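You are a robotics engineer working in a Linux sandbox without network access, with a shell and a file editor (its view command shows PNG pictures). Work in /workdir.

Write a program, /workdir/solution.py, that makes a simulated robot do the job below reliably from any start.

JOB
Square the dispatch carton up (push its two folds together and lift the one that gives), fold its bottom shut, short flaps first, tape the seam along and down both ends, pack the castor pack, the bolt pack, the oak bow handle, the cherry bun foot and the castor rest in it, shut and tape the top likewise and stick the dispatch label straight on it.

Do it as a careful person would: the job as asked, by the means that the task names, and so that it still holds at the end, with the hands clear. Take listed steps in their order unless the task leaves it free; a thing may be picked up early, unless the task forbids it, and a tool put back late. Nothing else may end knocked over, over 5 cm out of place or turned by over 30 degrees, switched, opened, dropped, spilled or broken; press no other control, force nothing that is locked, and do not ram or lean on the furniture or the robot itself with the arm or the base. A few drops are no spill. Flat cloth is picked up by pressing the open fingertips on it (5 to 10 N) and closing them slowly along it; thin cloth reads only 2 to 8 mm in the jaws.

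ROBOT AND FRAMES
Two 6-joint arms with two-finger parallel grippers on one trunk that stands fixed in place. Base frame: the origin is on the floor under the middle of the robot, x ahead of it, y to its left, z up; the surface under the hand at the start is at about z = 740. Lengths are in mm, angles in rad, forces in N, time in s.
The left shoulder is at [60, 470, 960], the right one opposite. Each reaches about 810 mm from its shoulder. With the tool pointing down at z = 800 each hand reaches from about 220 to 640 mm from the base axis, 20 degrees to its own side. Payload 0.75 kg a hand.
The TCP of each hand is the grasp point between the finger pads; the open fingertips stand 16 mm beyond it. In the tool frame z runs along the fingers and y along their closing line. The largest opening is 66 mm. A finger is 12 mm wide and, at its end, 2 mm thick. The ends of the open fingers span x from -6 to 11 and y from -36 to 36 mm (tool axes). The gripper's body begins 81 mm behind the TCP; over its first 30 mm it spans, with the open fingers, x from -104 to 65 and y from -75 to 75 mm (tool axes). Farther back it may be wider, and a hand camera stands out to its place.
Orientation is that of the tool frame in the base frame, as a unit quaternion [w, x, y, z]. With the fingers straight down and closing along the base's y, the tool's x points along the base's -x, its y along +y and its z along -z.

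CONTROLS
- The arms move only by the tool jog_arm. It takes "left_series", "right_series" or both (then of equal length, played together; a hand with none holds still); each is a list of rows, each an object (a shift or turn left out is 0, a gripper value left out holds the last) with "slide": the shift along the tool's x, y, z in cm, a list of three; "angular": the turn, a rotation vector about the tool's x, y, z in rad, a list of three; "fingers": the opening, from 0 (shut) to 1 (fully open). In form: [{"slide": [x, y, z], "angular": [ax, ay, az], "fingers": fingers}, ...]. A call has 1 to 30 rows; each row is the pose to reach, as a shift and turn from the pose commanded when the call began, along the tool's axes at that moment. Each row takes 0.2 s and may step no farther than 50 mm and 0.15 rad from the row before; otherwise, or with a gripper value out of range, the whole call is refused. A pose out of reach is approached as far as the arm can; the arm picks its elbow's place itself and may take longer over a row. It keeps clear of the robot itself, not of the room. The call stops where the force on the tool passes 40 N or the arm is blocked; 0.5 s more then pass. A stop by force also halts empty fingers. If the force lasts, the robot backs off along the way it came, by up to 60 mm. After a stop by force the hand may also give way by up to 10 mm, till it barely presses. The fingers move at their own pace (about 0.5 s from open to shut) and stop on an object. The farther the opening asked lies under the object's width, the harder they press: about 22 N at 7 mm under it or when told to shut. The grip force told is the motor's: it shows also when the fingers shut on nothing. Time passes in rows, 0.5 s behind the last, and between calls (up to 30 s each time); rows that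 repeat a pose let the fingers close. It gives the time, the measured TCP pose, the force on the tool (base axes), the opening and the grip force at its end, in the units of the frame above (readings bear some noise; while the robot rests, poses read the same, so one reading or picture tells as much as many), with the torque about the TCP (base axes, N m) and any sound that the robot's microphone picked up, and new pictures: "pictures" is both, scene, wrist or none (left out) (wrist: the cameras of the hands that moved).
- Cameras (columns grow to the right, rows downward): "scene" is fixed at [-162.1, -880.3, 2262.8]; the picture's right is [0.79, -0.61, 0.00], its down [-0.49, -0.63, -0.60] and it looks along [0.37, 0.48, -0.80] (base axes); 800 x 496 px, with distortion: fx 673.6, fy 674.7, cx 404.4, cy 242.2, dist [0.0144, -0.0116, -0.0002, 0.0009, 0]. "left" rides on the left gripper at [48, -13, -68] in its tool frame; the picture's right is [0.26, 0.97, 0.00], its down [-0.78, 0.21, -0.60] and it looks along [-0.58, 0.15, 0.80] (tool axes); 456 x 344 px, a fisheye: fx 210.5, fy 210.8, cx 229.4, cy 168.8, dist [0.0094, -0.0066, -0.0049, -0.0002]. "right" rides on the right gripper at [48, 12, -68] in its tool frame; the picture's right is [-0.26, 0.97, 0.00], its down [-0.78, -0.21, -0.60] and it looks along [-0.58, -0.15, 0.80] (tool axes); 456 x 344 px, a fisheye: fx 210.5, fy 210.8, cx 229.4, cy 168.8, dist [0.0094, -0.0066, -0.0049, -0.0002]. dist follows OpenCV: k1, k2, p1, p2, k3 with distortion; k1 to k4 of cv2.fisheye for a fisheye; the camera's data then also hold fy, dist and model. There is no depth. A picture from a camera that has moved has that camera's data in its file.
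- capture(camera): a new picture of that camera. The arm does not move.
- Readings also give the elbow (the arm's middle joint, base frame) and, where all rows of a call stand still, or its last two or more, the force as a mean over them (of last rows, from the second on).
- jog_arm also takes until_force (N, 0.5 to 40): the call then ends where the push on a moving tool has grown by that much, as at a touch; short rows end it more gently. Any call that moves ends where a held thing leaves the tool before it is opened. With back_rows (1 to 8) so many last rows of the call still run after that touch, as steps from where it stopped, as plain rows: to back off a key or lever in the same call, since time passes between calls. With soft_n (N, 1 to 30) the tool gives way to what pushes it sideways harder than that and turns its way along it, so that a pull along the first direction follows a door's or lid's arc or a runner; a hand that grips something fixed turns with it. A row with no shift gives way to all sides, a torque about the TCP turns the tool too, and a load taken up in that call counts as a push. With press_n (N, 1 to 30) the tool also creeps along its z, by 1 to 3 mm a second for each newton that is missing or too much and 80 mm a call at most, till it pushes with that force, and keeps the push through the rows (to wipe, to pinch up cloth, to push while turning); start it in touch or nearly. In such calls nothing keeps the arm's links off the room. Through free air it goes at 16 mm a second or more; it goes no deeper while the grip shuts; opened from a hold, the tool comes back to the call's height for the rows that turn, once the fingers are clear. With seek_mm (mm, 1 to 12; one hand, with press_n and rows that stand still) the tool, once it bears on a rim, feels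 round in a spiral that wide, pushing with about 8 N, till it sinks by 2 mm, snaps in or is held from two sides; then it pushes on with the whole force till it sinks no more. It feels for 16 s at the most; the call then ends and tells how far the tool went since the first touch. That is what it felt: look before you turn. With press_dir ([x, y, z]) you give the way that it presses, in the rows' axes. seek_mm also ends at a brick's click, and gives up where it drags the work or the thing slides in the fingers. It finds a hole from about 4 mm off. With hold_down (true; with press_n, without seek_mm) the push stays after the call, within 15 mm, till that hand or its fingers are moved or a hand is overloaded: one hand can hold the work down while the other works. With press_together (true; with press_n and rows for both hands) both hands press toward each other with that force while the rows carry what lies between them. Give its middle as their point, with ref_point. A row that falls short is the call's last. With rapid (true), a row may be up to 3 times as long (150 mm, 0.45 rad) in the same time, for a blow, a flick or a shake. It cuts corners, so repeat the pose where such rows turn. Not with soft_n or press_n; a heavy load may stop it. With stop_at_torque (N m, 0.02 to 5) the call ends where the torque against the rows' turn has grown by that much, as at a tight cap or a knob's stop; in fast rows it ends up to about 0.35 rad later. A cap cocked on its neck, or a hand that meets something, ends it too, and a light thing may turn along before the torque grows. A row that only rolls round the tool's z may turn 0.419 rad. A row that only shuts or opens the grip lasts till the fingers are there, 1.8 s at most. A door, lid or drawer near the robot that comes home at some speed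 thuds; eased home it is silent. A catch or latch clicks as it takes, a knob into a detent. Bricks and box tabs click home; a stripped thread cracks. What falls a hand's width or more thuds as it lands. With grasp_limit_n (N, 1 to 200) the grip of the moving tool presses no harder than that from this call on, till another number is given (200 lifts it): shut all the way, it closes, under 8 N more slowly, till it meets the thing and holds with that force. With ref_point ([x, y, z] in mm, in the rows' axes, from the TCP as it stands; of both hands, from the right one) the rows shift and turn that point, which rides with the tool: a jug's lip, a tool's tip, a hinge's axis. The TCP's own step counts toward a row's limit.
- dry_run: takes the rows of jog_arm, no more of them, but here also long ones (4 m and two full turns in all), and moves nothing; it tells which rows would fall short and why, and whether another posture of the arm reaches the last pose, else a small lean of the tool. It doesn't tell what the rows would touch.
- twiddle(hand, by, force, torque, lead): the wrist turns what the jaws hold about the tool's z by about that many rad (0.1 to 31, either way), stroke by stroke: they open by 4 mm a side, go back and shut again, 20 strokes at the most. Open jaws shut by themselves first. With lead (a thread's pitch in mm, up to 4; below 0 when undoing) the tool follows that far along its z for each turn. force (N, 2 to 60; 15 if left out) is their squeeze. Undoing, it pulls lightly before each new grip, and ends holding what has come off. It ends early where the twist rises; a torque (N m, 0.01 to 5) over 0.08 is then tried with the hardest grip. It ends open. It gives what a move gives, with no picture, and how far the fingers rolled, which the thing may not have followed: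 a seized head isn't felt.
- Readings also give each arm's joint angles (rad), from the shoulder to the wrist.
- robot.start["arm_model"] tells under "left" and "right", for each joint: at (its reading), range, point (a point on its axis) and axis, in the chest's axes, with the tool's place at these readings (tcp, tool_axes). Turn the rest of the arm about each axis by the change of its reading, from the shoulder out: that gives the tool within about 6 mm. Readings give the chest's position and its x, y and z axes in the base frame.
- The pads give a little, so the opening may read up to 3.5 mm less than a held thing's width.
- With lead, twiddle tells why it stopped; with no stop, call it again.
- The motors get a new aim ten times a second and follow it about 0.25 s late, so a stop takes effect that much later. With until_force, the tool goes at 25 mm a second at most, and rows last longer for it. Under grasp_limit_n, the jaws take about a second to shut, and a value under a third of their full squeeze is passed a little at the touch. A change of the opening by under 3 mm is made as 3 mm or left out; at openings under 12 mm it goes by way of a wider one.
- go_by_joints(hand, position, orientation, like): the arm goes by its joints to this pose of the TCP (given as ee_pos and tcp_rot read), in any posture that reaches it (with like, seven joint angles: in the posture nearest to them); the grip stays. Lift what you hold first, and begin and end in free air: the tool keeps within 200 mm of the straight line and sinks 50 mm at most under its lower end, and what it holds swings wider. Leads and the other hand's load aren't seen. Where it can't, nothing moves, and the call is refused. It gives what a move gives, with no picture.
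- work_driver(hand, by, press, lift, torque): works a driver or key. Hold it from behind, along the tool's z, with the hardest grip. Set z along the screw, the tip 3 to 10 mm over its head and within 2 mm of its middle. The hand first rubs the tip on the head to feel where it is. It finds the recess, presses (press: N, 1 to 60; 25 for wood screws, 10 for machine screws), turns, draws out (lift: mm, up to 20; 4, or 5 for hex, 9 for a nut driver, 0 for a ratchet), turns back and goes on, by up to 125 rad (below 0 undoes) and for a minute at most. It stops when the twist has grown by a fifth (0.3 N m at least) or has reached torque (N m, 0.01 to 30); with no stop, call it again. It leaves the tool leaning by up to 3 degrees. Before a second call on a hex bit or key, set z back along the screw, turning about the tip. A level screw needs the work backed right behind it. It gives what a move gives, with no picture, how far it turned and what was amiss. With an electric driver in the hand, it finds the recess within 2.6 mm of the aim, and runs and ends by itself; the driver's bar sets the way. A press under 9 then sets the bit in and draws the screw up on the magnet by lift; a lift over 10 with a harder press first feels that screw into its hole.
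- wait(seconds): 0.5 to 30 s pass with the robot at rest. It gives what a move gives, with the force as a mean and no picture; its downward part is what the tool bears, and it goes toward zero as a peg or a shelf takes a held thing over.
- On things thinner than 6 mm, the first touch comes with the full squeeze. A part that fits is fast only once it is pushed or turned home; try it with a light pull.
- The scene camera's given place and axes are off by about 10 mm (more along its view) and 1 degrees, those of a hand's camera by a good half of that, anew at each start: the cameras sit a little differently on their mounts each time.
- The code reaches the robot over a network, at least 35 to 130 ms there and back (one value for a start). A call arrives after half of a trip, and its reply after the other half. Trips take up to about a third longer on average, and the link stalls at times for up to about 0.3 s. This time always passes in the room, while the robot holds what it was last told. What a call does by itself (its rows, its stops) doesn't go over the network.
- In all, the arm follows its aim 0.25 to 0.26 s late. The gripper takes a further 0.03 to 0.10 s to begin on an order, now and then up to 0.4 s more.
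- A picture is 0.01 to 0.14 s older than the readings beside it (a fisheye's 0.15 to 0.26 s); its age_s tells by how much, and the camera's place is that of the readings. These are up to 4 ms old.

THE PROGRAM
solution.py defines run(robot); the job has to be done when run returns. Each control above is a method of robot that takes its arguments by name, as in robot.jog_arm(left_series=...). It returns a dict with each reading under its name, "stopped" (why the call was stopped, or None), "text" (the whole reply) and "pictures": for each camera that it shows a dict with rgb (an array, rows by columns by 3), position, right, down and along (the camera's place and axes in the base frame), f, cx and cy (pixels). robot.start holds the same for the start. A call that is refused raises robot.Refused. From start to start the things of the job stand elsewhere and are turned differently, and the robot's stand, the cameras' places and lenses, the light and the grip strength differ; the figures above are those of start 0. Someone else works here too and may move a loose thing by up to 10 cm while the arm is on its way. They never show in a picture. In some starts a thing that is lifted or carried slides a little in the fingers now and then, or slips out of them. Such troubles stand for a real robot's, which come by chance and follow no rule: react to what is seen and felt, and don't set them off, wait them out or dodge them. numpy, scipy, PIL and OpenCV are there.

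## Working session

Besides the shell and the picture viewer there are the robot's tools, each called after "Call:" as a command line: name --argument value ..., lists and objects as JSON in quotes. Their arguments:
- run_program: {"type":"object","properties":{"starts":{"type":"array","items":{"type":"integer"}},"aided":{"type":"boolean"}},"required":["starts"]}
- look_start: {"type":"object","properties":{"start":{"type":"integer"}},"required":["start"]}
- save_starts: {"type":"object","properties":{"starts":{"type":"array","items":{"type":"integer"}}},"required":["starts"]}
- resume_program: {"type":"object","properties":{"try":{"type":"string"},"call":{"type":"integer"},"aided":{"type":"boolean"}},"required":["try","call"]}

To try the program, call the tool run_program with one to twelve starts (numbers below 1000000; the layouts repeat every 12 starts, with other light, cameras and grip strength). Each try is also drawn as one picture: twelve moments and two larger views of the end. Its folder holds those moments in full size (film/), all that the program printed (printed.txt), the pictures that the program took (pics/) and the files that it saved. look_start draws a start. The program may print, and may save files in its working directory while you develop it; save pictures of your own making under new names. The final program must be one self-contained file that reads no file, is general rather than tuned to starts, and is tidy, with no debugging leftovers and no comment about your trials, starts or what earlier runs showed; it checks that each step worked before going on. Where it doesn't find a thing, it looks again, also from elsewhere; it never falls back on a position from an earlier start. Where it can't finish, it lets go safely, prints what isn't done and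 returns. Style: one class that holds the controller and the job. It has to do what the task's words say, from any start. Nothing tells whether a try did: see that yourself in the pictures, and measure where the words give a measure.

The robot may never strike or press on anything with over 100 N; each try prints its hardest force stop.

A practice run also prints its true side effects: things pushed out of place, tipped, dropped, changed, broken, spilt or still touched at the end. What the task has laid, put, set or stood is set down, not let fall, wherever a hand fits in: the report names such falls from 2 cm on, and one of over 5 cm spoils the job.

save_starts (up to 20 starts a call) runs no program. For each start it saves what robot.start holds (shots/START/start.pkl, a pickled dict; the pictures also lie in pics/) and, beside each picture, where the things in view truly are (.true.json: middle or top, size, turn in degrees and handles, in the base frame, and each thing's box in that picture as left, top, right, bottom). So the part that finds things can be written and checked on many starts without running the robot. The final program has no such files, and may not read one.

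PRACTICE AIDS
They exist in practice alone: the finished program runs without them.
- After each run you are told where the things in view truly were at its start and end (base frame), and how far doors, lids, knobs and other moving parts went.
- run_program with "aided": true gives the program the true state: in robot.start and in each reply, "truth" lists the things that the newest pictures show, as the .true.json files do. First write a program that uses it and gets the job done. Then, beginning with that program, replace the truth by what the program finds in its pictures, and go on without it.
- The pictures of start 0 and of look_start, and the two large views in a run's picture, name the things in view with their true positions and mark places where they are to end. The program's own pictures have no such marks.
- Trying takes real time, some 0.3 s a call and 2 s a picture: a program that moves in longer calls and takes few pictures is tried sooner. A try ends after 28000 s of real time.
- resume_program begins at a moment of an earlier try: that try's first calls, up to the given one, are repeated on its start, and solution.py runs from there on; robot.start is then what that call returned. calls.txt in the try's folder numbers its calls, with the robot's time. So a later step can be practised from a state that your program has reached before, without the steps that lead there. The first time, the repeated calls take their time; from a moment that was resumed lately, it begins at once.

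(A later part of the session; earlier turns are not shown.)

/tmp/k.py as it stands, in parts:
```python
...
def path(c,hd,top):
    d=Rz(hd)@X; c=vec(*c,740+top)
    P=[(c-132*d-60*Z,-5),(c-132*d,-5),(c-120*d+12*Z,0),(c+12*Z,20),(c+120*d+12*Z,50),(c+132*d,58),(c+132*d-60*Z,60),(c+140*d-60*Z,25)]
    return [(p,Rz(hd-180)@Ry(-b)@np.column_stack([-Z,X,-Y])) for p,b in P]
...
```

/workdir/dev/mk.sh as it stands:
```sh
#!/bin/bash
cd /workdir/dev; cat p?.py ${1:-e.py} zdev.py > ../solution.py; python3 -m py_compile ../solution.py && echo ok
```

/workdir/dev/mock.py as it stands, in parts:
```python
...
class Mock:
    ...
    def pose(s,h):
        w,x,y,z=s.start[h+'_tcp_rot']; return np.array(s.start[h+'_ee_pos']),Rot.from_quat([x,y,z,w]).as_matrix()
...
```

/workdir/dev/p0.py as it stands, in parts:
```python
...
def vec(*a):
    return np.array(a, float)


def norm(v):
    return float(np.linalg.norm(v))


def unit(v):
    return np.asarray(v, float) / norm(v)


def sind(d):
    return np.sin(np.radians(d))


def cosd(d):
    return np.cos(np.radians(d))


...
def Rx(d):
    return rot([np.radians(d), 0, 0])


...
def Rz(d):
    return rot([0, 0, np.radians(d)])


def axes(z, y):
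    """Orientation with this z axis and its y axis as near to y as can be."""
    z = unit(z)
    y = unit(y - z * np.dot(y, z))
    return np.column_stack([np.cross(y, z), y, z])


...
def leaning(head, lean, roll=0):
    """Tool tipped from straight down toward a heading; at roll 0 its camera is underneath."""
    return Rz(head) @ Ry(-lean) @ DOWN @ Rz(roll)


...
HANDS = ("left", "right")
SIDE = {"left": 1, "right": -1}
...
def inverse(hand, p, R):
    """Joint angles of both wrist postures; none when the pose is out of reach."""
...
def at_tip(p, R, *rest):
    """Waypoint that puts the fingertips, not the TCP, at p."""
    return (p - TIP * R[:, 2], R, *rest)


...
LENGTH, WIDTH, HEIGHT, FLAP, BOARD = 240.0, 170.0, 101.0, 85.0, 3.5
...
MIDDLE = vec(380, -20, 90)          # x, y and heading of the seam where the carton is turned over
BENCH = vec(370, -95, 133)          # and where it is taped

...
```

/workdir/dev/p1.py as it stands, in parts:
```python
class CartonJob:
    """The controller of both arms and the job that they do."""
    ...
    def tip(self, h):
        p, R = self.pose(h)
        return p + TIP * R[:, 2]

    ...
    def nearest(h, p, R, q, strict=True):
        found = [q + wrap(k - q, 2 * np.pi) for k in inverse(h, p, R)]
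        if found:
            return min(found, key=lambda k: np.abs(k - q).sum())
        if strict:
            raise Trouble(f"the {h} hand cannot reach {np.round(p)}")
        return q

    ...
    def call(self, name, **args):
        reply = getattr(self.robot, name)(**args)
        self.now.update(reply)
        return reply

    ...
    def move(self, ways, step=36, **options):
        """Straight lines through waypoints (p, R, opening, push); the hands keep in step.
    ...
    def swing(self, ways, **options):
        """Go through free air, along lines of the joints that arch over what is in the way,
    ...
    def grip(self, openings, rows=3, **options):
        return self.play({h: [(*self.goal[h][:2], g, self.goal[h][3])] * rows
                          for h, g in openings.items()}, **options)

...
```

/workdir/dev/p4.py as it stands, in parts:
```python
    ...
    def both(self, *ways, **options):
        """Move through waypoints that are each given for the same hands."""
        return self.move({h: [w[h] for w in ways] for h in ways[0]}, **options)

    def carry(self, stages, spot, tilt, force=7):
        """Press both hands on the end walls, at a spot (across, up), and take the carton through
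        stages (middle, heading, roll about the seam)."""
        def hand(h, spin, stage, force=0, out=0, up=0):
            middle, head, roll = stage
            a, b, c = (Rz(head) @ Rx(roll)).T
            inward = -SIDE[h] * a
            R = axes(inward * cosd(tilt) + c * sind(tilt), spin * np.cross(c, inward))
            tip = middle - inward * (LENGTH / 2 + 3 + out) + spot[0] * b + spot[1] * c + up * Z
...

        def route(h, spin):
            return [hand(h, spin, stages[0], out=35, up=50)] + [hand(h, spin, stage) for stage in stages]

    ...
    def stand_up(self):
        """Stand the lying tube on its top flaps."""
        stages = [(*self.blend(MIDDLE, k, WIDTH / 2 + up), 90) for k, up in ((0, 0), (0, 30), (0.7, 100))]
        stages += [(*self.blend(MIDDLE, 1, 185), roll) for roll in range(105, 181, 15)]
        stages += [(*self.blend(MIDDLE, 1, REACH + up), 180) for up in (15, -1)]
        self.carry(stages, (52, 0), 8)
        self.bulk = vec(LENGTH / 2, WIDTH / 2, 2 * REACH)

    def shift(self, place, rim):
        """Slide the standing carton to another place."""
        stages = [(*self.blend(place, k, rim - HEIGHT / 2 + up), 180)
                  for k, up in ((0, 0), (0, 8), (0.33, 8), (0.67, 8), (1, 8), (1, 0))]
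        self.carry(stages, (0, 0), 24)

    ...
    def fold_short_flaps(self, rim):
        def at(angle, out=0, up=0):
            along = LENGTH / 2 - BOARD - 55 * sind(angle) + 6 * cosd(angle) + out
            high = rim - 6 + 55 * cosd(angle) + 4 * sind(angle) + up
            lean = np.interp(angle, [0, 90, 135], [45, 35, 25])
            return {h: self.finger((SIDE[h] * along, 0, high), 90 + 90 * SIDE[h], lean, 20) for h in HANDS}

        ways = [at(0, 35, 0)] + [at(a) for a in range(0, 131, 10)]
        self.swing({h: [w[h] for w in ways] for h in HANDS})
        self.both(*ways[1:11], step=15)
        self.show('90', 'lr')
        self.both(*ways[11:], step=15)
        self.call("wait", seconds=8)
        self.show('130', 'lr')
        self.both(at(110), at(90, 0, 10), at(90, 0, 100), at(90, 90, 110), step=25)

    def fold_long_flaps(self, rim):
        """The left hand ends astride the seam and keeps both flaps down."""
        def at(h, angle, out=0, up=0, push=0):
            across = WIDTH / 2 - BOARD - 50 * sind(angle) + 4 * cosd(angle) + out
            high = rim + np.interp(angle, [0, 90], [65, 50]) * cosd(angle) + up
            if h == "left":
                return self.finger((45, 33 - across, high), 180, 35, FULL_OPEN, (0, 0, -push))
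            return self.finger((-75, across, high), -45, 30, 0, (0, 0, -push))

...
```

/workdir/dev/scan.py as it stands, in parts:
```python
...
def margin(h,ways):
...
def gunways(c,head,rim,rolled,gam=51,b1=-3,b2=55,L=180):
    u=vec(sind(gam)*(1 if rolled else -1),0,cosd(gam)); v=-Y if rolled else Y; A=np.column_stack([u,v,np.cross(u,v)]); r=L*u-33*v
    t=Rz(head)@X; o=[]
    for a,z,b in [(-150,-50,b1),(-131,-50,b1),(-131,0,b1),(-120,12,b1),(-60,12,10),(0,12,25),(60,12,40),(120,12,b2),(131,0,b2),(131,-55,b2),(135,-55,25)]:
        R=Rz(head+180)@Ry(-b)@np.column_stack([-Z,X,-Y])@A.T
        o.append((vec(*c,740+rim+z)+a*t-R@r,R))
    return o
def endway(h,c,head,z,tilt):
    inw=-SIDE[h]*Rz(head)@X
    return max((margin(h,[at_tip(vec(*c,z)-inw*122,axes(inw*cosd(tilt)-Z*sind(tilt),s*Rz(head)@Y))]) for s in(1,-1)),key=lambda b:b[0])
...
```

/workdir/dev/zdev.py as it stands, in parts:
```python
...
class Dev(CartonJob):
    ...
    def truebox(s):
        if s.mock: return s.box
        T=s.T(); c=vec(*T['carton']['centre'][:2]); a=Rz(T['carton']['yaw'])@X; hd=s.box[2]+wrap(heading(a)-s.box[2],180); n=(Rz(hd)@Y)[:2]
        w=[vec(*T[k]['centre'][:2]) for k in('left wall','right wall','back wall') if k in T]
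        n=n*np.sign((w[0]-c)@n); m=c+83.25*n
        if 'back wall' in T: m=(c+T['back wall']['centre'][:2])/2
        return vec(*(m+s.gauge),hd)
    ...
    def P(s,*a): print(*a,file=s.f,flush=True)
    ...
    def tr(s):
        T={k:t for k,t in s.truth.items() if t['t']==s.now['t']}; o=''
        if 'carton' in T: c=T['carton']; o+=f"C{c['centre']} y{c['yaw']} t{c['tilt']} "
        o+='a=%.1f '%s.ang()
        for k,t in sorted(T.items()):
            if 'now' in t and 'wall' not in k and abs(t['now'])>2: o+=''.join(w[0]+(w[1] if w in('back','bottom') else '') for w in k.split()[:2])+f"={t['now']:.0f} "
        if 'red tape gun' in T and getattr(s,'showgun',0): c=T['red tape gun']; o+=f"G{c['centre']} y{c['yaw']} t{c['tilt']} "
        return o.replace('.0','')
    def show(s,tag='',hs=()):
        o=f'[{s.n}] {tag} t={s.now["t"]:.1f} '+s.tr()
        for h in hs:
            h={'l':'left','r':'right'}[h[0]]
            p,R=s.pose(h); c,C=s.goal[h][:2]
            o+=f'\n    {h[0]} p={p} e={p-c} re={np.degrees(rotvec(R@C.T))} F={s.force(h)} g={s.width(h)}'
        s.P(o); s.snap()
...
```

```bash
cd /workdir; cat $(dev/L)/log.txt
```

```text
resumed 50 0.6
0 C[302, -26, 876] y-89 t90 a=87.6 lbo=56 rbo=57  hands [393.6 -26.9 875.7] gap 251.6 [-3.8 -0.4  1.7]
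(0, 0, 8, 0) C[303, -26, 876] y-89 t90 a=87.6 lbo=56 rbo=57  hands [392.7 -26.8 883.1] gap 251.3 [ 1.7 -0.7 -3.5]
(-10, 0, 8, 0) C[302, -25, 877] y-89 t90 a=87.6 lbo=56 rbo=57  hands [382.  -26.  881.9] gap 251.7 [ 4.8 -1.2 -3.1]
(-25, 0, 8, 0) C[302, -26, 876] y-89 t90 a=87.6 lbo=56 rbo=57  hands [367.9 -26.2 881.7] gap 251.9 [ 4.6 -0.6 -2.5]
(-40, 0, 8, 0) C[302, -26, 876] y-89 t90 a=87.6 lbo=56 rbo=57  hands [352.7 -26.2 881.6] gap 251.9 [ 4.3 -0.1 -4.1]
(0, 0, 8, 0) C[304, -26, 876] y-88 t90 a=87.3 lbo=56 rbo=57  hands [391.1 -26.2 882.7] gap 251.5 [-5.  -0.3  1.5]
(0, 0, 30, 0) C[304, -26, 876] y-88 t90 a=87.3 lbo=56 rbo=57  hands [392.6 -26.2 905.1] gap 251.0 [-1.7 -0.2 -4.5]
(-40, 0, 30, 0) C[302, -26, 877] y-88 t90 a=87.3 lbo=56 rbo=57  hands [353.  -26.4 905.4] gap 251.9 [ 5.5 -0.3 -2.2]
(0, 0, 30, 0) C[302, -26, 876] y-88 t90 a=87.3 lbo=56 rbo=57  hands [391.6 -26.6 905.9] gap 251.1 [-5.1  1.9  1.2]
(-7, -23, 30, 14) C[326, -66, 876] y-74 t90 a=87.2 lbo=56 rbo=57  hands [384.5 -49.3 903.6] gap 251.2 [-0.1 -1.4 -0.8]
(-14, -46, 30, 28) C[358, -89, 876] y-60 t90 a=87.2 lbo=56 rbo=57  hands [378.2 -73.7 904.6] gap 252.0 [-2.6 -2.9 -2.1]
(-21, -69, 30, 43) C[383, -94, 876] y-47 t90 a=87.2 lbo=56 rbo=57  hands [371.4 -97.6 906.3] gap 253.6 [-4.4  0.9  1.8]
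real 28 s, sim 132 s
```

```bash
cd /workdir
cat > dev/e.py <<'E'

    def init_job(self): pass
def exp(s):
    G={h:s.goal[h] for h in HANDS}
    def hands(tilt,yaw,up,F=7,g=44):
        o={}
        for h in HANDS:
            inw=-SIDE[h]*Y; R=axes(inw*cosd(tilt)-Z*sind(tilt),G[h][1][:,1]); R=Rz(-SIDE[h]*-yaw)@R
            o[h]=at_tip(vec(388,-26,900+up)-inw*(123+g/2*abs(sind(yaw))),R,g,F*inw)
        return o
    s.P(G['left'][1],G['right'][1])
    for a in ((20,0),(16,0),(12,0),(8,0),(0,0),(-8,0),(-14,0),(-20,0),(0,10),(0,20),(0,30),(0,20,0),(0,35,0)):
        g=a[2] if len(a)>2 else 44; a=a[:2]
        s.both(hands(*a,0,-2,g),hands(*a,0,7,g),hands(*a,16,7,g),step=12)
        s.call('capture',camera='scene'); s.P(a,g,s.tr()[:30],'gap %.1f'%norm(s.tip('left')-s.tip('right')))
        s.both(hands(*a,0,7,g),hands(*a,0,-2,g),step=12)
E
dev/mk.sh; python3 dev/mock.py runs/038_start6 50; grep mock /tmp/mock/log.txt | awk 'NR%2==1' | cut -c1-100
```

```text
ok
real 0 s, sim 156 s
  mock 51 l:[27, 23, 116, -83, -57, 45] m47 r:[20, 20, 121, 92, 62, 42] m50
  mock 54 l:[27, 24, 117, -79, -61, 40] m44 r:[19, 22, 121, 95, 66, 38] m48
  mock 57 l:[26, 26, 117, -76, -65, 36] m40 r:[18, 24, 122, 99, 70, 35] m46
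  mock 60 l:[26, 29, 117, -73, -69, 33] m36 r:[18, 27, 122, 101, 74, 31] m43
  mock 63 l:[26, 34, 117, -67, -78, 27] m27 r:[18, 32, 121, 106, 82, 26] m38
  mock 66 l:[26, 39, 116, -63, -86, 23] m19 r:[18, 37, 120, 110, 91, 22] m33
  mock 69 l:[26, 43, 114, -60, -93, 21] m12 r:[19, 41, 118, 112, 97, 19] m29
  mock 72 l:[27, 47, 112, -58, -99, 19] m6 r:[20, 46, 116, 115, 103, 17] m23
  mock 75 l:[28, 31, 125, -54, -75, 20] m30 r:[20, 29, 129, 118, 79, 19] m41
  mock 78 l:[33, 28, 131, -39, -74, 13] m32 r:[24, 26, 136, 132, 78, 13] m42
  mock 81 l:[38, 27, 135, -23, -73, 7] m32 r:[29, 25, 141, 148, 78, 7] m27
  mock 84 l:[34, 29, 130, -38, -73, 13] m32 r:[25, 27, 135, 133, 77, 13] m41
  mock 87 l:[44, 27, 135, -12, -72, 4] m33 r:[35, 25, 142, 160, 77, 5] m15
```

Call:
resume_program --try "038_start6" --call 50 --aided true

```text
start 6: the program ran to its end; ended at 159 s after 39 calls; force stops 0; side effects: spares carton right is still touched; spares carton left is still touched; picture: runs/040_start6/film.png
truly, at the start (base frame, mm): dispatch carton middle [490.0, 40.0, 742.0], turned -90.0 degrees; castor pack middle [709.0, 243.0, 757.0], turned -111.0 degrees; dispatch carton inside top [445.0, 40.0, 828.0], turned -90.0 degrees; bolt pack middle [554.0, 308.0, 755.0], turned 55.0 degrees; oak bow handle middle [440.0, 267.0, 755.0], turned -149.0 degrees; cherry bun foot middle [407.0, 397.0, 759.0], turned -148.0 degrees; castor rest middle [327.0, 278.0, 749.0], turned -41.0 degrees; dispatch label middle [575.0, -490.0, 815.0], turned -90.0 degrees; dispatch carton back bottom flap middle [396.0, -130.0, 752.0], turned to 0.0 degrees (shut 90.0, open 0.0); dispatch carton front bottom flap middle [396.0, 40.0, 742.0], turned to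 0.0 degrees (shut 90.0, open 0.0); dispatch carton left bottom flap middle [400.0, 75.0, 749.0], turned to 0.0 degrees (shut 90.0, open 0.0); dispatch carton back wall middle [490.0, -130.0, 752.0], turned to 178.0 degrees (shut 90.0, open 0.0); dispatch carton left wall middle [490.0, 75.0, 749.0], turned to 2.0 degrees (shut 90.0, open 0.0); dispatch carton left top flap middle [580.0, 75.0, 749.0], turned to 0.0 degrees (shut 90.0, open 0.0); dispatch carton back top flap middle [584.0, -130.0, 752.0], turned to 0.0 degrees (shut 90.0, open 0.0); dispatch carton front top flap middle [584.0, 40.0, 742.0], turned to 0.0 degrees (shut 90.0, open 0.0)
truly, at the end (base frame, mm): dispatch carton middle [306.0, -26.0, 877.0], turned -89.0 degrees; castor pack middle [709.0, 243.0, 757.0], turned -111.0 degrees; bolt pack middle [554.0, 308.0, 755.0], turned 55.0 degrees; oak bow handle middle [440.0, 267.0, 755.0], turned -149.0 degrees; cherry bun foot middle [407.0, 397.0, 759.0], turned -148.0 degrees; castor rest middle [327.0, 278.0, 749.0], turned -41.0 degrees; dispatch label middle [575.0, -490.0, 815.0], turned -90.0 degrees; dispatch carton left wall middle [391.0, 94.0, 877.0], turned to 86.9 degrees (shut 90.0, open 0.0); dispatch carton right wall middle [395.0, -150.0, 876.0], turned to 86.9 degrees (shut 90.0, open 0.0); dispatch carton right bottom flap middle [396.0, -114.0, 947.0], turned to 56.8 degrees (shut 90.0, open 0.0); dispatch carton left bottom flap middle [389.0, 57.0, 948.0], turned to 56.2 degrees (shut 90.0, open 0.0); dispatch carton left top flap middle [391.0, 94.0, 788.0], turned to -0.0 degrees (shut 90.0, open 0.0); dispatch carton right top flap middle [395.0, -150.0, 787.0], turned to 0.1 degrees (shut 90.0, open 0.0); dispatch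 carton back wall middle [480.0, -31.0, 877.0], turned to 93.1 degrees (shut 90.0, open 0.0); dispatch carton front bottom flap middle [306.0, -26.0, 971.0], turned to -0.6 degrees (shut 90.0, open 0.0); dispatch carton back bottom flap middle [480.0, -31.0, 971.0], turned to -0.6 degrees (shut 90.0, open 0.0)
truly, parts that move: dispatch carton back bottom flap turns from 90 (shut) to 0 (open) degrees: 0 at the start, -0.6 to 0.5 on the way, -0.6 at the end; dispatch carton front bottom flap turns from 90 (shut) to 0 (open) degrees: 0 at the start, -0.6 to 0.5 on the way, -0.6 at the end; dispatch carton left bottom flap turns from 90 (shut) to 0 (open) degrees: 0 at the start, 0 to 56.5 on the way, 56.2 at the end; dispatch carton back wall turns from 90 (shut) to 0 (open) degrees: 178 at the start, 92.4 to 178 on the way, 93.1 at the end; dispatch carton left wall turns from 90 (shut) to 0 (open) degrees: 2 at the start, 2 to 87.6 on the way, 86.9 at the end; dispatch carton left top flap turns from 90 (shut) to 0 (open) degrees: 0 at the start, 0 to 0 on the way, -0 at the end; dispatch carton back top flap turns from 90 (shut) to 0 (open) degrees: 0 at the start, -0.3 to 0 on the way, -0.3 at the end; dispatch carton front top flap turns from 90 (shut) to 0 (open) degrees: 0 at the start, 0 to 0 on the way, 0 at the end
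```

```bash
cd /workdir; cat $(dev/L)/log.txt
```

```text
resumed 50 0.6
[[ 0.   1.  -0. ]
 [ 0.4 -0.  -0.9]
 [-0.9  0.  -0.4]] [[-0.   1.   0. ]
 [ 0.4 -0.   0.9]
 [ 0.9  0.  -0.4]]
(20, 0) 44 C[303, -26, 876] y-89 t90 a=87 gap 248.5
(16, 0) 44 C[301, -26, 892] y-88 t90 a=87 gap 249.5
(12, 0) 44 C[300, -27, 891] y-88 t90 a=87 gap 247.8
(8, 0) 44 C[301, -28, 891] y-88 t90 a=87 gap 246.8
(0, 0) 44 C[297, -29, 890] y-88 t91 a=87 gap 245.2
(-8, 0) 44 C[297, -30, 891] y-88 t91 a=87 gap 245.8
(-14, 0) 44 C[297, -30, 890] y-87 t91 a=87 gap 246.8
(-20, 0) 44 C[294, -30, 892] y-87 t90 a=87 gap 247.8
(0, 10) 44 C[295, -26, 890] y-88 t90 a=86 gap 253.0
(0, 20) 44 C[298, -27, 892] y-88 t91 a=86 gap 262.0
(0, 30) 44 C[301, -26, 893] y-89 t91 a=86 gap 270.1
(0, 20) 0 C[303, -26, 891] y-89 t90 a=86 gap 246.5
(0, 35) 0 C[303, -26, 891] y-89 t91 a=86 gap 248.6
real 68 s, sim 159 s
```

```bash
cd /workdir; cat dev/scan.py; sed -n '/def init_job/,/^import pickle/p' runs/027_start10/solution.py
```

```text
import sys; sys.path.insert(0,'/workdir')
from solution import *
def margin(h,ways):
    best=(-99,None)
    for q in inverse(h,*ways[0][:2]):
        m=9; q0=q; which=None
        for w in ways:
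            r=CartonJob.nearest(h,w[0],w[1],q,False)
            if r is q and w is not ways[0]: m=-1.7; which='reach'; break
            q=r; mm=np.minimum(q-JOINT_LOW,JOINT_HIGH-q)
            if mm.min()<m: m=mm.min(); which=int(mm.argmin())
        best=max(best,(round(np.degrees(m)),which),key=lambda b:b[0])
    return best
def gunways(c,head,rim,rolled,gam=51,b1=-3,b2=55,L=180):
    u=vec(sind(gam)*(1 if rolled else -1),0,cosd(gam)); v=-Y if rolled else Y; A=np.column_stack([u,v,np.cross(u,v)]); r=L*u-33*v
    t=Rz(head)@X; o=[]
    for a,z,b in [(-150,-50,b1),(-131,-50,b1),(-131,0,b1),(-120,12,b1),(-60,12,10),(0,12,25),(60,12,40),(120,12,b2),(131,0,b2),(131,-55,b2),(135,-55,25)]:
        R=Rz(head+180)@Ry(-b)@np.column_stack([-Z,X,-Y])@A.T
        o.append((vec(*c,740+rim+z)+a*t-R@r,R))
    return o
def endway(h,c,head,z,tilt):
    inw=-SIDE[h]*Rz(head)@X
    return max((margin(h,[at_tip(vec(*c,z)-inw*122,axes(inw*cosd(tilt)-Z*sind(tilt),s*Rz(head)@Y))]) for s in(1,-1)),key=lambda b:b[0])
if __name__=='__main__':
  for head in (90,105,115,125,135):
    for c in ((350,-100),(390,-80),(390,-30),(440,-60),(440,-120)):
        print(head,c,'gun rolled',[margin('right',gunways(c,head,rim,1)) for rim in(187,105)],'plain',[margin('right',gunways(c,head,rim,0))[0] for rim in(187,105)],'ends',[endway('right',c,head,z,20)[0] for z in(876,825)])
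    def init_job(self): pass
def cal(s):
    if s.n==0:
        if s.mock: c=s.truth['carton'] if 'carton' in s.truth else dict(centre=[440,40],yaw=-90); s.flat=vec(*c['centre'][:2],c['yaw']+90)
        else: s.flat=s.calibrate()
        s.show('cal'); s.P(s.flat,*[np.degrees(x) for x in s.offset.values()])
def exp(s):
    cal(s)
    (gun2 if abs(s.flat[2])<5 else square)(s)
def G(s,tag,pic=True):
    h='right'
    if pic: s.call('capture',camera='scene')
    g=s.truth['red tape gun']; p,R=s.pose(h); c=R.T@(vec(*g['centre'])-p); k=R.T@(vec(*g['handles'][0])-p)
    d=c-k; u=unit(d*vec(1,0,1)); tw=np.degrees(np.arctan2(d[1],norm(d[[0,2]])))-10.8
    s.show(tag,'r'); s.P('   gun tilt',g['tilt'],'handle in tool',k,'gam %.1f twist %.1f'%(np.degrees(np.arctan2(-u[0],u[2])),tw),'T',s.now['right_torque'],[(n,t['centre'],t.get('size')) for n,t in s.T().items() if 'tape' in n and 'gun' not in n])
    if s.mock: u=vec(-sind(55),0,cosd(55)); k=-56*u
    return k*vec(1,0,1)+236*u-33*Y, np.column_stack([u,Y,np.cross(u,Y)])
def gun(s):
    h='right'; P=38
    R=leaning(0,90-P); g=vec(346,-370,769)+15*R[:,2]
    s.swing({'left':(vec(400,250,900),DOWN),h:(g+130*Z,R,50)}); s.move({h:[(g+40*Z-20*X,R),(g,R)]},step=20); s.look(h); G(s,'at')
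    s.grip({h:0},4); G(s,'shut',0)
    s.load[h]=(5.5,R.T@(vec(466,-350,765)-g))
    s.move({h:[(g+30*Z,R)]},step=8); G(s,'30',0)
    s.move({h:[(g+200*Z,R)]},step=15); r,A=G(s,'200',0)
    def K(t,z,b,f=(0,0)):
        H=Rz(-35); M=H@Ry(-b)@np.column_stack([-Z,X,-Y]); R=M@A.T
        return (vec(480,-220,z)-t*(H@X)-R@r,R,0,H@vec(-f[0],0,-f[1]))
    L=lambda z,f=0:at_tip(vec(470,-30,z),leaning(-85,35),66,(0,0,-f))
    s.move({h:[(vec(380,-330,1080),R)]},step=15)
    s.swing({h:K(0,880,0)[:3]}); r,A=G(s,'up',0); s.P(np.degrees(s.plan[h]))
    s.swing({'left':L(850)[:3]})
    s.move({'left':[L(770),L(752,8)],h:[K(0,790,-10),K(0,775,-10)]},step=15); G(s,'near'); s.look('left')
    s.move({h:[K(0,762,-10,(0,6))]},step=5); G(s,'press',0); s.look('left')
    for x in (30,70,110):
        s.move({h:[K(x,762,-10,(2,6))]},step=10); G(s,x,0)
    s.look('left'); s.call('capture',camera='scene')
    s.move({h:[K(115,790,-10)]},step=10); G(s,'lift',0); s.look('left')
    s.move({h:[K(120,765,-10),K(120,768,-30)]},step=12); G(s,'-30',0); s.look('left')
def gun2(s):
    h='right'; g=vec(411,-371,767); R=DOWN
    r,A=G(s,'again')
    def K(x,z,b,f=(0,0),y=-135):
        M=Ry(-b)@np.column_stack([-Z,X,-Y]); R=M@A.T
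        return (vec(x,y,z)-R@r,R,0,vec(-f[0],0,-f[1]))
    s.move({h:[K(500,790,30),K(500,775,30)]},step=20)
    s.move({h:[K(500,762,30,(0,15))]},step=5); G(s,'press',0); s.look('left')
    for x in (480,430):
        s.move({h:[K(x,762,30,(2,15))]},step=10); G(s,x,0)
    s.move({h:[K(420,790,30)]},step=10); G(s,'lift',0); s.look('left')
    s.move({'left':[(s.goal['left'][0]+100*Z,s.goal['left'][1])]})
    s.swing({'left':s.view_pose('left',vec(760,40,880),vec(560,110,930),-20,0)}); s.look('left')
    s.swing({'left':s.view_pose('left',vec(460,-135,750),vec(430,60,900),-80,20)}); s.look('left')
def square(s):
    c=s.truth['carton']; p=vec(*c['centre'])+85*Z+(vec(*s.flat[:2],0)-vec(491,16,0))
    s.move({'right':[(s.goal['right'][0]+vec(0,-80,30),s.goal['right'][1])]})
    s.stand_up(p+Rz(c['yaw']+90)@vec(0,10,0),c['yaw']+180); s.call('capture',camera='scene'); s.show('stood'); s.P(s.truebox())
    s.box=s.truebox(); s.fold_short_flaps(187); s.call('capture',camera='scene'); s.show('short'); s.P(s.truebox())
    s.box=s.truebox(); s.fold_long_flaps(187); s.call('capture',camera='scene'); s.show('long'); s.P(s.truebox())

import pickle, os, sys, traceback, time
```

```bash
cd /workdir; cat > /tmp/s.py <<'E'
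import sys; sys.path.insert(0,'/workdir/dev')
from scan import *
for head in (120,130,140,150):
    for c in ((370,-95),(400,-95),(400,-130),(420,-130),(420,-170),(440,-170)):
        print(head,c,'gun',[margin('right',gunways(c,head,rim,1)) for rim in(187,105)],'ends r',[endway('right',c,head,z,12)[0] for z in(876,825)],'l',[endway('left',c,head,z,12)[0] for z in(876,825)],'corner x %.0f'%(c[0]-120*abs(cosd(head))-85*sind(head)),'y %.0f'%(c[1]-120*sind(head)-85*abs(cosd(head))))
E
python3 /tmp/s.py; python3 - <<'E'
import json,glob
for k in range(12):
    T={t['name']:t for f in glob.glob(f'/workdir/shots/{k}/pics/*.true.json') for t in json.load(open(f))['things']}
    g=T.get('red tape gun'); l=T.get('dispatch label'); c=T.get('dispatch carton')
    it=[t['centre'] for n,t in T.items() if n.split()[0] in('castor','bolt','oak','cherry')]
    print(k,'carton',c and (c['centre'][:2],c['yaw']),'gun',g and (g['centre'][:2],g['yaw']),'label',l and l['centre'][:2],'items x',min(p[0] for p in it),max(p[0] for p in it),'y',min(p[1] for p in it),max(p[1] for p in it))
E
```

```text
120 (370, -95) gun [(-97, 'reach'), (-97, 'reach')] ends r [23, 16] l [42, 32] corner x 236 y -241
120 (400, -95) gun [(-97, 'reach'), (-97, 'reach')] ends r [18, 12] l [41, 31] corner x 266 y -241
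120 (400, -130) gun [(8, 2), (12, 1)] ends r [19, 12] l [38, 29] corner x 266 y -276
120 (420, -130) gun [(6, 2), (11, 1)] ends r [16, 9] l [37, 28] corner x 286 y -276
120 (420, -170) gun [(28, 1), (22, 1)] ends r [16, 9] l [33, 25] corner x 286 y -316
120 (440, -170) gun [(27, 1), (21, 1)] ends r [12, 6] l [32, 24] corner x 306 y -316
130 (370, -95) gun [(24, 1), (18, 1)] ends r [14, 7] l [41, 31] corner x 228 y -242
130 (400, -95) gun [(24, 1), (18, 1)] ends r [7, 1] l [40, 31] corner x 258 y -242
130 (400, -130) gun [(32, 1), (26, 1)] ends r [9, 2] l [37, 28] corner x 258 y -277
130 (420, -130) gun [(32, 1), (26, 1)] ends r [3, -3] l [36, 28] corner x 278 y -277
130 (420, -170) gun [(40, 1), (32, 1)] ends r [5, -2] l [32, 24] corner x 278 y -317
130 (440, -170) gun [(40, 1), (32, 1)] ends r [-3, -11] l [31, 24] corner x 298 y -317
140 (370, -95) gun [(37, 1), (30, 1)] ends r [1, -6] l [38, 29] corner x 223 y -237
140 (400, -95) gun [(38, 1), (30, 1)] ends r [-99, -99] l [38, 29] corner x 253 y -237
140 (400, -130) gun [(44, 1), (36, 1)] ends r [-99, -99] l [34, 26] corner x 253 y -272
140 (420, -130) gun [(44, 1), (36, 1)] ends r [-99, -99] l [34, 25] corner x 273 y -272
140 (420, -170) gun [(51, 1), (42, 1)] ends r [-99, -99] l [29, 22] corner x 273 y -312
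140 (440, -170) gun [(51, 1), (42, 1)] ends r [-99, -99] l [28, 21] corner x 293 y -312
150 (370, -95) gun [(48, 1), (40, 1)] ends r [-99, -99] l [34, 25] corner x 224 y -229
150 (400, -95) gun [(49, 1), (40, 1)] ends r [-99, -99] l [33, 25] corner x 254 y -229
150 (400, -130) gun [(52, 1), (45, 1)] ends r [-99, -99] l [29, 22] corner x 254 y -264
150 (420, -130) gun [(48, 1), (44, 1)] ends r [-99, -99] l [29, 21] corner x 274 y -264
150 (420, -170) gun [(49, 1), (45, 1)] ends r [-99, -99] l [24, 17] corner x 274 y -304
150 (440, -170) gun [(45, 1), (42, 1)] ends r [-99, -99] l [23, 16] corner x 294 y -304
0 carton None gun None label [462.0, -498.0] items x 324.0 670.0 y 266.0 400.0
1 carton ([424.0, 24.0], -74.0) gun None label [418.0, -533.0] items x 310.0 605.0 y 248.0 413.0
2 carton ([503.0, 18.0], -106.0) gun None label [678.0, -512.0] items x 354.0 555.0 y 216.0 387.0
3 carton ([491.0, 16.0], -111.0) gun None label [580.0, -527.0] items x 372.0 646.0 y 220.0 409.0
4 carton ([408.0, 36.0], -96.0) gun None label [411.0, -520.0] items x 265.0 626.0 y 230.0 376.0
5 carton ([445.0, 53.0], -92.0) gun None label [630.0, -521.0] items x 375.0 645.0 y 231.0 415.0
6 carton ([490.0, 40.0], -90.0) gun None label [575.0, -490.0] items x 327.0 709.0 y 243.0 397.0
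7 carton ([386.0, 64.0], -89.0) gun None label [606.0, -395.0] items x 298.0 571.0 y 243.0 413.0
8 carton None gun None label [547.0, -513.0] items x 401.0 655.0 y 231.0 446.0
9 carton None gun None label [738.0, -459.0] items x 426.0 703.0 y 160.0 432.0
10 carton ([440.0, 40.0], -90.0) gun None label [525.0, -490.0] items x 325.0 640.0 y 223.0 369.0
11 carton ([474.0, 10.0], -102.0) gun None label [444.0, -547.0] items x 366.0 683.0 y 146.0 418.0
```

```bash
cd /workdir; cat > /tmp/s.py <<'E'
import sys; sys.path.insert(0,'/workdir/dev')
from scan import *
for head in (130,140,150):
    for c in ((400,-95),(420,-110),(440,-110)):
        print(head,c,*[[margin('right',gunways(c,head,rim,r)) for rim in(187,105)] for r in (1,0)])
for r in (1,0):
    W=gunways((420,-110),140,105,r)
    for q in inverse('right',*W[0]):
        print(r)
        for w in W[::2]:
            q=CartonJob.nearest('right',*w,q,False); print('  ',np.degrees(q).round(),w[0].round())
for x in (350,440,530):
  for lean in (0,25,50):
    print(x,lean,[[np.degrees(q).round().astype(int).tolist() for q in inverse('right',vec(x,-360,767),leaning(0,lean,r))] for r in (180,0)])
E
python3 /tmp/s.py; grep -h "tape gun" runs/0{33,38}*/printed.txt | head -3; python3 - <<'E'
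import pickle,glob
for f in sorted(glob.glob('/workdir/runs/03[38]_start*/snaps/*.pkl'))[::12]:
    t=pickle.load(open(f,'rb'))[1]['truth']; print(f[14:],{k:(v['centre'],v['yaw']) for k,v in t.items() if 'tape' in k})
E
```

```text
130 (400, -95) [(24, 1), (18, 1)] [(-55, 5), (-69, 5)]
130 (420, -110) [(28, 1), (22, 1)] [(-55, 5), (-69, 5)]
130 (440, -110) [(28, 1), (21, 1)] [(-53, 5), (-68, 5)]
140 (400, -95) [(38, 1), (30, 1)] [(-54, 5), (-71, 5)]
140 (420, -110) [(41, 1), (33, 1)] [(-52, 5), (-71, 5)]
140 (440, -110) [(41, 1), (33, 1)] [(-51, 5), (-69, 5)]
150 (400, -95) [(49, 1), (40, 1)] [(-56, 5), (-73, 5)]
150 (420, -110) [(47, 1), (43, 1)] [(-58, 5), (-73, 5)]
150 (440, -110) [(43, 1), (39, 1)] [(-57, 5), (-73, 5)]
1
   [ 15.  19.  95.  56.  34. -73.] [ 567. -234.  973.]
   [ 17.  14.  93.  47.  37. -60.] [ 553. -221. 1023.]
   [ 37.   3. 105.  12.  21. -27.] [ 467. -149. 1040.]
   [ 78.  13. 102. -72.  49.  52.] [ 305.  -13. 1016.]
   [ 92.  31.  86. -77.  68.  51.] [221.  57. 975.]
   [ 78.  16. 104. -71.  40.  66.] [281.   6. 967.]
1
   [  15.   19.   95. -124.  -34.  107.] [ 567. -234.  973.]
   [  17.   14.   93. -133.  -37.  120.] [ 553. -221. 1023.]
   [  37.    3.  105. -168.  -21.  153.] [ 467. -149. 1040.]
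   [  78.   13.  102. -252.  -49.  232.] [ 305.  -13. 1016.]
   [  92.   31.   86. -257.  -68.  231.] [221.  57. 975.]
   [  78.   16.  104. -251.  -40.  246.] [281.   6. 967.]
0
   [ 15.  19.  95.  56.  34. 107.] [ 567. -234.  973.]
   [ 17.  14.  93.  47.  37. 120.] [ 553. -221. 1023.]
   [ 37.   3. 105.  12.  21. 153.] [ 467. -149. 1040.]
   [ 78.  13. 102. -72.  49. 232.] [ 305.  -13. 1016.]
   [ 92.  31.  86. -77.  68. 231.] [221.  57. 975.]
   [ 78.  16. 104. -71.  40. 246.] [281.   6. 967.]
0
   [  15.   19.   95. -124.  -34.  -73.] [ 567. -234.  973.]
   [  17.   14.   93. -133.  -37.  -60.] [ 553. -221. 1023.]
   [  37.    3.  105. -168.  -21.  -27.] [ 467. -149. 1040.]
   [  78.   13.  102. -252.  -49.   52.] [ 305.  -13. 1016.]
   [  92.   31.   86. -257.  -68.   51.] [221.  57. 975.]
   [  78.   16.  104. -251.  -40.   66.] [281.   6. 967.]
350 0 [[[21, 19, 130, 0, 31, -159], [21, 19, 130, -180, -31, 21]], [[21, 19, 130, 0, 31, 21], [21, 19, 130, -180, -31, -159]]]
350 25 [[[28, 16, 146, -109, 12, -45], [28, 16, 146, 71, -12, 135]], [[28, 16, 146, -109, 12, 135], [28, 16, 146, 71, -12, -45]]]
350 50 [[[39, 29, 155, -143, 53, 3], [39, 29, 155, 37, -53, -177]], [[39, 29, 155, -143, 53, -177], [39, 29, 155, 37, -53, 3]]]
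440 0 [[[16, 29, 110, 0, 41, -164], [16, 29, 110, -180, -41, 16]], [[16, 29, 110, 0, 41, 16], [16, 29, 110, -180, -41, -164]]]
440 25 [[[20, 23, 129, -61, 10, -101], [20, 23, 129, 119, -10, 79]], [[20, 23, 129, -61, 10, 79], [20, 23, 129, 119, -10, -101]]]
440 50 [[[26, 30, 140, -150, 41, -7], [26, 30, 140, 30, -41, 173]], [[26, 30, 140, -150, 41, 173], [26, 30, 140, 30, -41, -7]]]
530 0 [[[13, 41, 86, 0, 53, -167], [13, 41, 86, -180, -53, 13]], [[13, 41, 86, 0, 53, 13], [13, 41, 86, -180, -53, -167]]]
530 25 [[[16, 32, 108, -24, 16, -142], [16, 32, 108, 156, -16, 38]], [[16, 32, 108, -24, 16, 38], [16, 32, 108, 156, -16, -142]]]
530 50 [[[19, 35, 123, -149, 29, -15], [19, 35, 123, 31, -29, 165]], [[19, 35, 123, -149, 29, 165], [19, 35, 123, 31, -29, -15]]]
033_start1/snaps/17.pkl {'red tape gun': ([490.0, -340.0, 769.0], 2.0)}
033_start2/snaps/22.pkl {'red tape gun': ([566.0, -341.0, 769.0], -7.0)}
033_start6/snaps/23.pkl {'red tape gun': ([499.0, -350.0, 769.0], 0.0)}
033_start7/snaps/26.pkl {'red tape gun': ([392.0, -321.0, 769.0], -9.0)}
038_start6/snaps/42.pkl {'red tape gun': ([499.0, -350.0, 769.0], 0.0)}
```

```bash
cd /workdir; python3 - <<'E'
p='dev/p4.py'; s=open(p).read()
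a=s.index("    def carry("); b=s.index("        def route(")
s=s[:a]+'''    def carry(self, stages, spot, opening, force=7):
        """Press both hands on the end walls, at a spot (across, up), and take the carton through
        stages (middle, heading, roll about the seam)."""
        def hand(h, spin, stage, force=0, out=0, up=0):
            middle, head, roll = stage
            a, b, c = (Rz(head) @ Rx(roll)).T
            inward = -SIDE[h] * a
            tilt = 8
            R = axes(inward * cosd(tilt) + c * sind(tilt), spin * np.cross(c, inward))
            if not opening:
                R = Rz(min(0, 115 - head)) @ R
            tip = middle - inward * (LENGTH / 2 + 3 + out) + spot[0] * b + spot[1] * c + up * Z
            return at_tip(tip, R, opening, force * inward)

'''+s[b:]
s=s.replace("self.carry(stages, (52, 0), 8)","self.carry(stages, (52, 0), 44)").replace("self.carry(stages, (0, 0), 24)","self.carry(stages, (0, -22), 0)")
s=s.replace("for a in range(0, 131, 10)]","for a in range(0, 97, 8)]").replace("""        self.both(*ways[1:11], step=15)
        self.show('90', 'lr')
        self.both(*ways[11:], step=15)
        self.call("wait", seconds=8)
        self.show('130', 'lr')
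        self.both(at(110), at(90, 0, 10),""","""        self.both(*ways[1:], step=15)
        self.call("wait", seconds=4)
        self.show('96', 'lr')
        self.both(at(90, 0, 10),""")
open(p,'w').write(s)
p='dev/p0.py'; s=open(p).read()
s=s.replace("BENCH = vec(370, -95, 133) ","BENCH = vec(420, -110, 140)")
open(p,'w').write(s)
E
cat > dev/e.py <<'E'

    def init_job(self): pass
def see(s,tag):
    s.call('capture',camera='scene'); s.show(tag); s.box=s.truebox(); s.P('   box',s.box)
def G(s,tag,pic=True):
    h='right'
    if pic: s.call('capture',camera='scene')
    g=s.truth['red tape gun']; p,R=s.pose(h); c=R.T@(vec(*g['centre'])-p); k=R.T@(vec(*g['handles'][0])-p)
    d=c-k; u=unit(d*vec(1,0,1)); tw=np.degrees(np.arctan2(-d[1],norm(d[[0,2]])))-10.8
    s.show(tag,'r'); s.P('   gun tilt',g['tilt'],'handle in tool',k,'gam %.1f twist %.1f'%(np.degrees(np.arctan2(u[0],u[2])),tw),[(n,t['centre'],t.get('size')) for n,t in s.T().items() if 'tape' in n and 'gun' not in n])
    if s.mock: u=vec(sind(55),0,cosd(55)); k=-56*u
    return k*vec(1,0,1)+236*u+33*Y, np.column_stack([u,-Y,np.cross(u,-Y)])
def exp(s):
    s.shift(BENCH,187); see(s,'bench')
    if norm(s.box-BENCH)>25: return
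    s.fold_long_flaps(187); see(s,'long')
    h='right'; g=s.truth['red tape gun']; C=Rz(g['yaw']); c=vec(*g['centre'][:2],767); p=c+C@vec(-38,-18,0); R=leaning(g['yaw'],20,180)
    s.swing({h:[(p+130*Z-30*X,R,50),(p,R)]}); s.move({h:[(p+40*Z-14*X,R),(p,R)]},step=20); G(s,'at')
    s.grip({h:0},4); s.load[h]=(5.5,R.T@(C@vec(55,20,0)))
    s.move({h:[(p+30*Z,R)]},step=8); G(s,'30',0)
    s.move({h:[(p+vec(0,-30,200),R)]},step=15); G(s,'200')
E
dev/mk.sh; python3 dev/mock.py runs/038_start6 46; grep -v '^    ' /tmp/mock/log.txt | cut -c1-120
```

```text
ok
real 0 s, sim 148 s
resumed 46 0.0
  mock 47 l:[20, 23, 119, -79, -71, 38] m34 r:[13, 21, 122, -85, -76, 37] m29
  mock 48 l:[22, 31, 118, -75, -72, 30] m33 r:[15, 30, 121, -81, -76, 29] m29
  mock 49 l:[25, 32, 116, -73, -70, 31] m35 r:[18, 30, 120, -78, -74, 29] m31
[49] squeeze t=114.6 C[303, -24, 876] y-90 t90 a=88 lbo=56 rbo=57 
  mock 50 l:[60, 29, 120, -6, -51, 3] m41 r:[9, 57, 60, -105, -100, 61] m5
[50] turned t=117.2 C[303, -24, 876] y-90 t90 a=88 lbo=56 rbo=57 
  mock 51 l:[60, 30, 120, -6, -52, 3] m40 r:[9, 58, 60, -105, -100, 60] m5
[51] down t=118.0 C[303, -24, 876] y-90 t90 a=88 lbo=56 rbo=57 
  mock 52 l:[62, 21, 126, -4, -49, 2] m49 r:[7, 59, 50, -104, -104, 68] m1
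[53] bench t=119.8 C[303, -24, 876] y-90 t90 a=88 lbo=56 rbo=57 
   box [ 420. -110.  140.]
  mock 54 l:[58, 31, 53, -11, 63, 20] m36 r:[19, 3, 92, -150, -79, 99] m25
  mock 55 l:[58, 31, 63, -13, 53, 22] m39 r:[19, 5, 100, -149, -71, 94] m26
[55] ready t=126.6 C[303, -24, 876] y-90 t90 a=88 lbo=56 rbo=57 
  mock 56 r:[24, 21, 89, -148, -63, 96] m27 l:[64, 37, 62, -18, 49, 32] m33
  mock 57 l:[64, 38, 63, -18, 48, 33] m32
[57] long t=131.0 C[303, -24, 876] y-90 t90 a=88 lbo=56 rbo=57 
  mock 58 r:[18, 4, 98, -149, -73, 96] m26
[59] long t=132.4 C[303, -24, 876] y-90 t90 a=88 lbo=56 rbo=57 
   box [ 420. -110.  140.]
  mock 61 r:[19, 3, 122, -11, 36, -154] m21
  mock 62 r:[17, 25, 121, -22, 15, -142] m33
[63] at t=142.0 C[303, -24, 876] y-90 t90 a=88 lbo=56 rbo=57 
   gun tilt 0 handle in tool [-61.9   0.3 -20. ] gam 68.5 twist -0.2 []
  mock 64 r:[17, 25, 121, -22, 15, -142] m33
  mock 65 r:[17, 21, 121, -17, 20, -148] m27
[65] 30 t=144.8 C[303, -24, 876] y-90 t90 a=88 lbo=56 rbo=57 
   gun tilt 0 handle in tool [-85.4   3.2  16.9] gam 66.4 twist -0.5 []
  mock 66 r:[12, 0, 111, -5, 50, -165] m10
[67] 200 t=147.8 C[303, -24, 876] y-90 t90 a=88 lbo=56 rbo=57 
   gun tilt 0 handle in tool [-148.5  -27.1  178.3] gam 66.2 twist -0.6 []
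real 0 s, sim 148 s
```

```bash
cd /workdir; sed -i 's/min(0, 115 - head)/min(0, 110 - head)/' dev/p4.py; dev/mk.sh; python3 dev/mock.py runs/038_start6 46
```

```text
ok
real 0 s, sim 148 s
```

Call:
resume_program --try "038_start6" --call 46 --aided true

```text
start 6: the program ran to its end; ended at 151 s after 21 calls; force stops 0; side effects: spares carton left bottom is still touched; spares carton back bottom is still touched; spares gun is still touched; picture: runs/041_start6/film.png
truly, at the start (base frame, mm): dispatch carton middle [490.0, 40.0, 742.0], turned -90.0 degrees; castor pack middle [709.0, 243.0, 757.0], turned -111.0 degrees; dispatch carton inside top [445.0, 40.0, 828.0], turned -90.0 degrees; bolt pack middle [554.0, 308.0, 755.0], turned 55.0 degrees; oak bow handle middle [440.0, 267.0, 755.0], turned -149.0 degrees; cherry bun foot middle [407.0, 397.0, 759.0], turned -148.0 degrees; castor rest middle [327.0, 278.0, 749.0], turned -41.0 degrees; dispatch label middle [575.0, -490.0, 815.0], turned -90.0 degrees; dispatch carton back bottom flap middle [396.0, -130.0, 752.0], turned to 0.0 degrees (shut 90.0, open 0.0); dispatch carton front bottom flap middle [396.0, 40.0, 742.0], turned to 0.0 degrees (shut 90.0, open 0.0); dispatch carton left bottom flap middle [400.0, 75.0, 749.0], turned to 0.0 degrees (shut 90.0, open 0.0); dispatch carton back wall middle [490.0, -130.0, 752.0], turned to 178.0 degrees (shut 90.0, open 0.0); dispatch carton left wall middle [490.0, 75.0, 749.0], turned to 2.0 degrees (shut 90.0, open 0.0); dispatch carton left top flap middle [580.0, 75.0, 749.0], turned to 0.0 degrees (shut 90.0, open 0.0); dispatch carton back top flap middle [584.0, -130.0, 752.0], turned to 0.0 degrees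 (shut 90.0, open 0.0); dispatch carton front top flap middle [584.0, 40.0, 742.0], turned to 0.0 degrees (shut 90.0, open 0.0)
truly, at the end (base frame, mm): dispatch carton middle [444.0, -249.0, 885.0], turned -7.0 degrees; castor pack middle [709.0, 243.0, 757.0], turned -111.0 degrees; bolt pack middle [554.0, 308.0, 755.0], turned 55.0 degrees; oak bow handle middle [440.0, 267.0, 755.0], turned -149.0 degrees; cherry bun foot middle [407.0, 397.0, 759.0], turned -148.0 degrees; castor rest middle [327.0, 278.0, 749.0], turned -41.0 degrees; dispatch label middle [575.0, -490.0, 815.0], turned -90.0 degrees; dispatch carton back bottom flap middle [453.0, -76.0, 976.0], turned to 2.4 degrees (shut 90.0, open 0.0); red tape gun middle [499.0, -386.0, 971.0], turned -1.0 degrees; dispatch carton left bottom flap middle [367.0, -151.0, 939.0], turned to 70.2 degrees (shut 90.0, open 0.0); dispatch carton back wall middle [460.0, -76.0, 883.0], turned to 88.5 degrees (shut 90.0, open 0.0); dispatch carton left wall middle [331.0, -148.0, 874.0], turned to 91.5 degrees (shut 90.0, open 0.0); dispatch carton front bottom flap middle [437.0, -246.0, 978.0], turned to 1.4 degrees (shut 90.0, open 0.0); dispatch carton right bottom flap middle [531.0, -172.0, 960.0], turned to 56.8 degrees (shut 90.0, open 0.0); dispatch carton back top flap middle [468.0, -67.0, 791.0], turned to -14.4 degrees (shut 90.0, open 0.0); dispatch carton left top flap middle [338.0, -150.0, 785.0], turned to -0.0 degrees (shut 90.0, open 0.0)
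truly, parts that move: dispatch carton back bottom flap turns from 90 (shut) to 0 (open) degrees: 0 at the start, 0 to 4.7 on the way, 2.4 at the end; dispatch carton front bottom flap turns from 90 (shut) to 0 (open) degrees: 0 at the start, 0 to 1.7 on the way, 1.4 at the end; dispatch carton left bottom flap turns from 90 (shut) to 0 (open) degrees: 0 at the start, 0 to 96 on the way, 70.2 at the end; dispatch carton back wall turns from 90 (shut) to 0 (open) degrees: 178 at the start, 86.3 to 178 on the way, 88.5 at the end; dispatch carton left wall turns from 90 (shut) to 0 (open) degrees: 2 at the start, 2 to 93.7 on the way, 91.5 at the end; dispatch carton left top flap turns from 90 (shut) to 0 (open) degrees: 0 at the start, 0 to 0 on the way, -0 at the end; dispatch carton back top flap turns from 90 (shut) to 0 (open) degrees: 0 at the start, -14.4 to 0.9 on the way, -14.4 at the end; dispatch carton front top flap turns from 90 (shut) to 0 (open) degrees: 0 at the start, 0 to 0 on the way, 0 at the end
```

```bash
cd /workdir; cat $(dev/L)/log.txt
```

```text
resumed 46 1.2
[49] squeeze t=115.1 C[305, -22, 876] y-90 t90 a=87.6 lbo=56 rbo=57 
    l p=[397.  116.1 901.6] e=[2.5 0.3 0.9] re=[-0.2  0.2  0.4] F=[-0.4 10.   1.5] g=0.0
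    r p=[ 397.2 -161.5  900.4] e=[ 2.7  0.3 -0.3] re=[ 0.2  0.3 -0.5] F=[ -3.4 -10.2   2.9] g=0.0
[50] turned t=117.8 C[359, -189, 880] y-40 t88 a=87.6 lbo=56 rbo=57 
    l p=[320.4 -15.4 906. ] e=[-0.   0.6 -2.7] re=[ 0.3 -0.3 -0.5] F=[-7.7  8.1  0.6] g=0.0
    r p=[ 520.8 -206.1  907.9] e=[ 1.2 -2.1 -0.8] re=[-0.5 -0.4 -0.3] F=[ 2.9 -6.3  0.2] g=0.0
[51] down t=118.6 C[360, -190, 876] y-40 t90 a=87.6 lbo=56 rbo=57 
    l p=[320.9 -16.6 899.8] e=[ 0.5 -0.6 -0.9] re=[ 0.2 -0.3 -0.4] F=[-7.   7.8  1.6] g=0.0
    r p=[ 521.9 -206.6  900.7] e=[ 2.3 -2.6  0. ] re=[-0.2 -0.6 -0.5] F=[ 2.8 -6.5  1. ] g=0.0
[53] bench t=120.5 C[360, -191, 876] y-40 t90 a=87.6 lbo=56 rbo=57 
   box [ 413.5 -127.2  140. ]
[55] ready t=127.8 C[360, -191, 876] y-40 t90 a=87.6 lbo=56 rbo=57 
    l p=[ 410.6  -47.3 1000.4] e=[-0.3 -1.2 -4.7] re=[ 0.5  0.1 -0.1] F=[ 2.5 -4.1  0.1] g=66.0
    r p=[ 398.  -267.  1005.7] e=[-2.6  1.  -0.2] re=[0.3 0.2 0.2] F=[ 1.2 -0.5  0.7] g=0.0
[57] long t=132.2 C[466, -223, 876] y-3 t90 a=90.3 babo=5 lbo=70 rbo=57 
    l p=[412.8 -68.  960.6] e=[41.8 25.5 20.5] re=[-0.3 -2.1  4.3] F=[ 1.1 13.8 21.1] g=66.0
    r p=[ 461.5 -230.3  939.5] e=[ 10.1 -22.8  -1.4] re=[-0.9 -0.2 -1.9] F=[ -1.4 -12.9  10.1] g=0.0
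[59] long t=133.7 C[446, -247, 884] y-7 t90 a=91.5 babo=2 bat=-13 lbo=70 rbo=57 
   box [ 453.5 -160.5  173. ]
[63] at t=144.3 C[444, -248, 884] y-7 t90 a=91.5 babo=2 lbo=70 rbo=57 
    r p=[ 460.3 -367.   767.5] e=[-0.7  1.   0.5] re=[-0.   0.1 -0. ] F=[-1.8  0.4  0.9] g=50.3
   gun tilt 0 handle in tool [-51.5  -0.  -20.2] gam 70.1 twist -0.5 []
[65] 30 t=147.6 C[444, -249, 885] y-7 t90 a=91.5 babo=2 lbo=70 rbo=57 
    r p=[ 462.4 -367.1  795.7] e=[ 1.4  0.9 -1.3] re=[-0.1  0.1  0.2] F=[-0.5 -0.2 -6.5] g=21.8
   gun tilt 3 handle in tool [-50.3   4.7 -23.8] gam 67.0 twist -1.4 []
[67] 200 t=150.7 C[444, -249, 885] y-7 t90 a=91.5 babo=2 bat=-14 lbo=70 rbo=57 
    r p=[ 461.2 -396.3  967.9] e=[0.2 1.7 0.9] re=[ 0.  -0.3  0.4] F=[ 0.7  0.1 -5.9] g=21.8
   gun tilt 3 handle in tool [-49.    5.3 -26.7] gam 66.7 twist -1.5 []
real 49 s, sim 151 s
```

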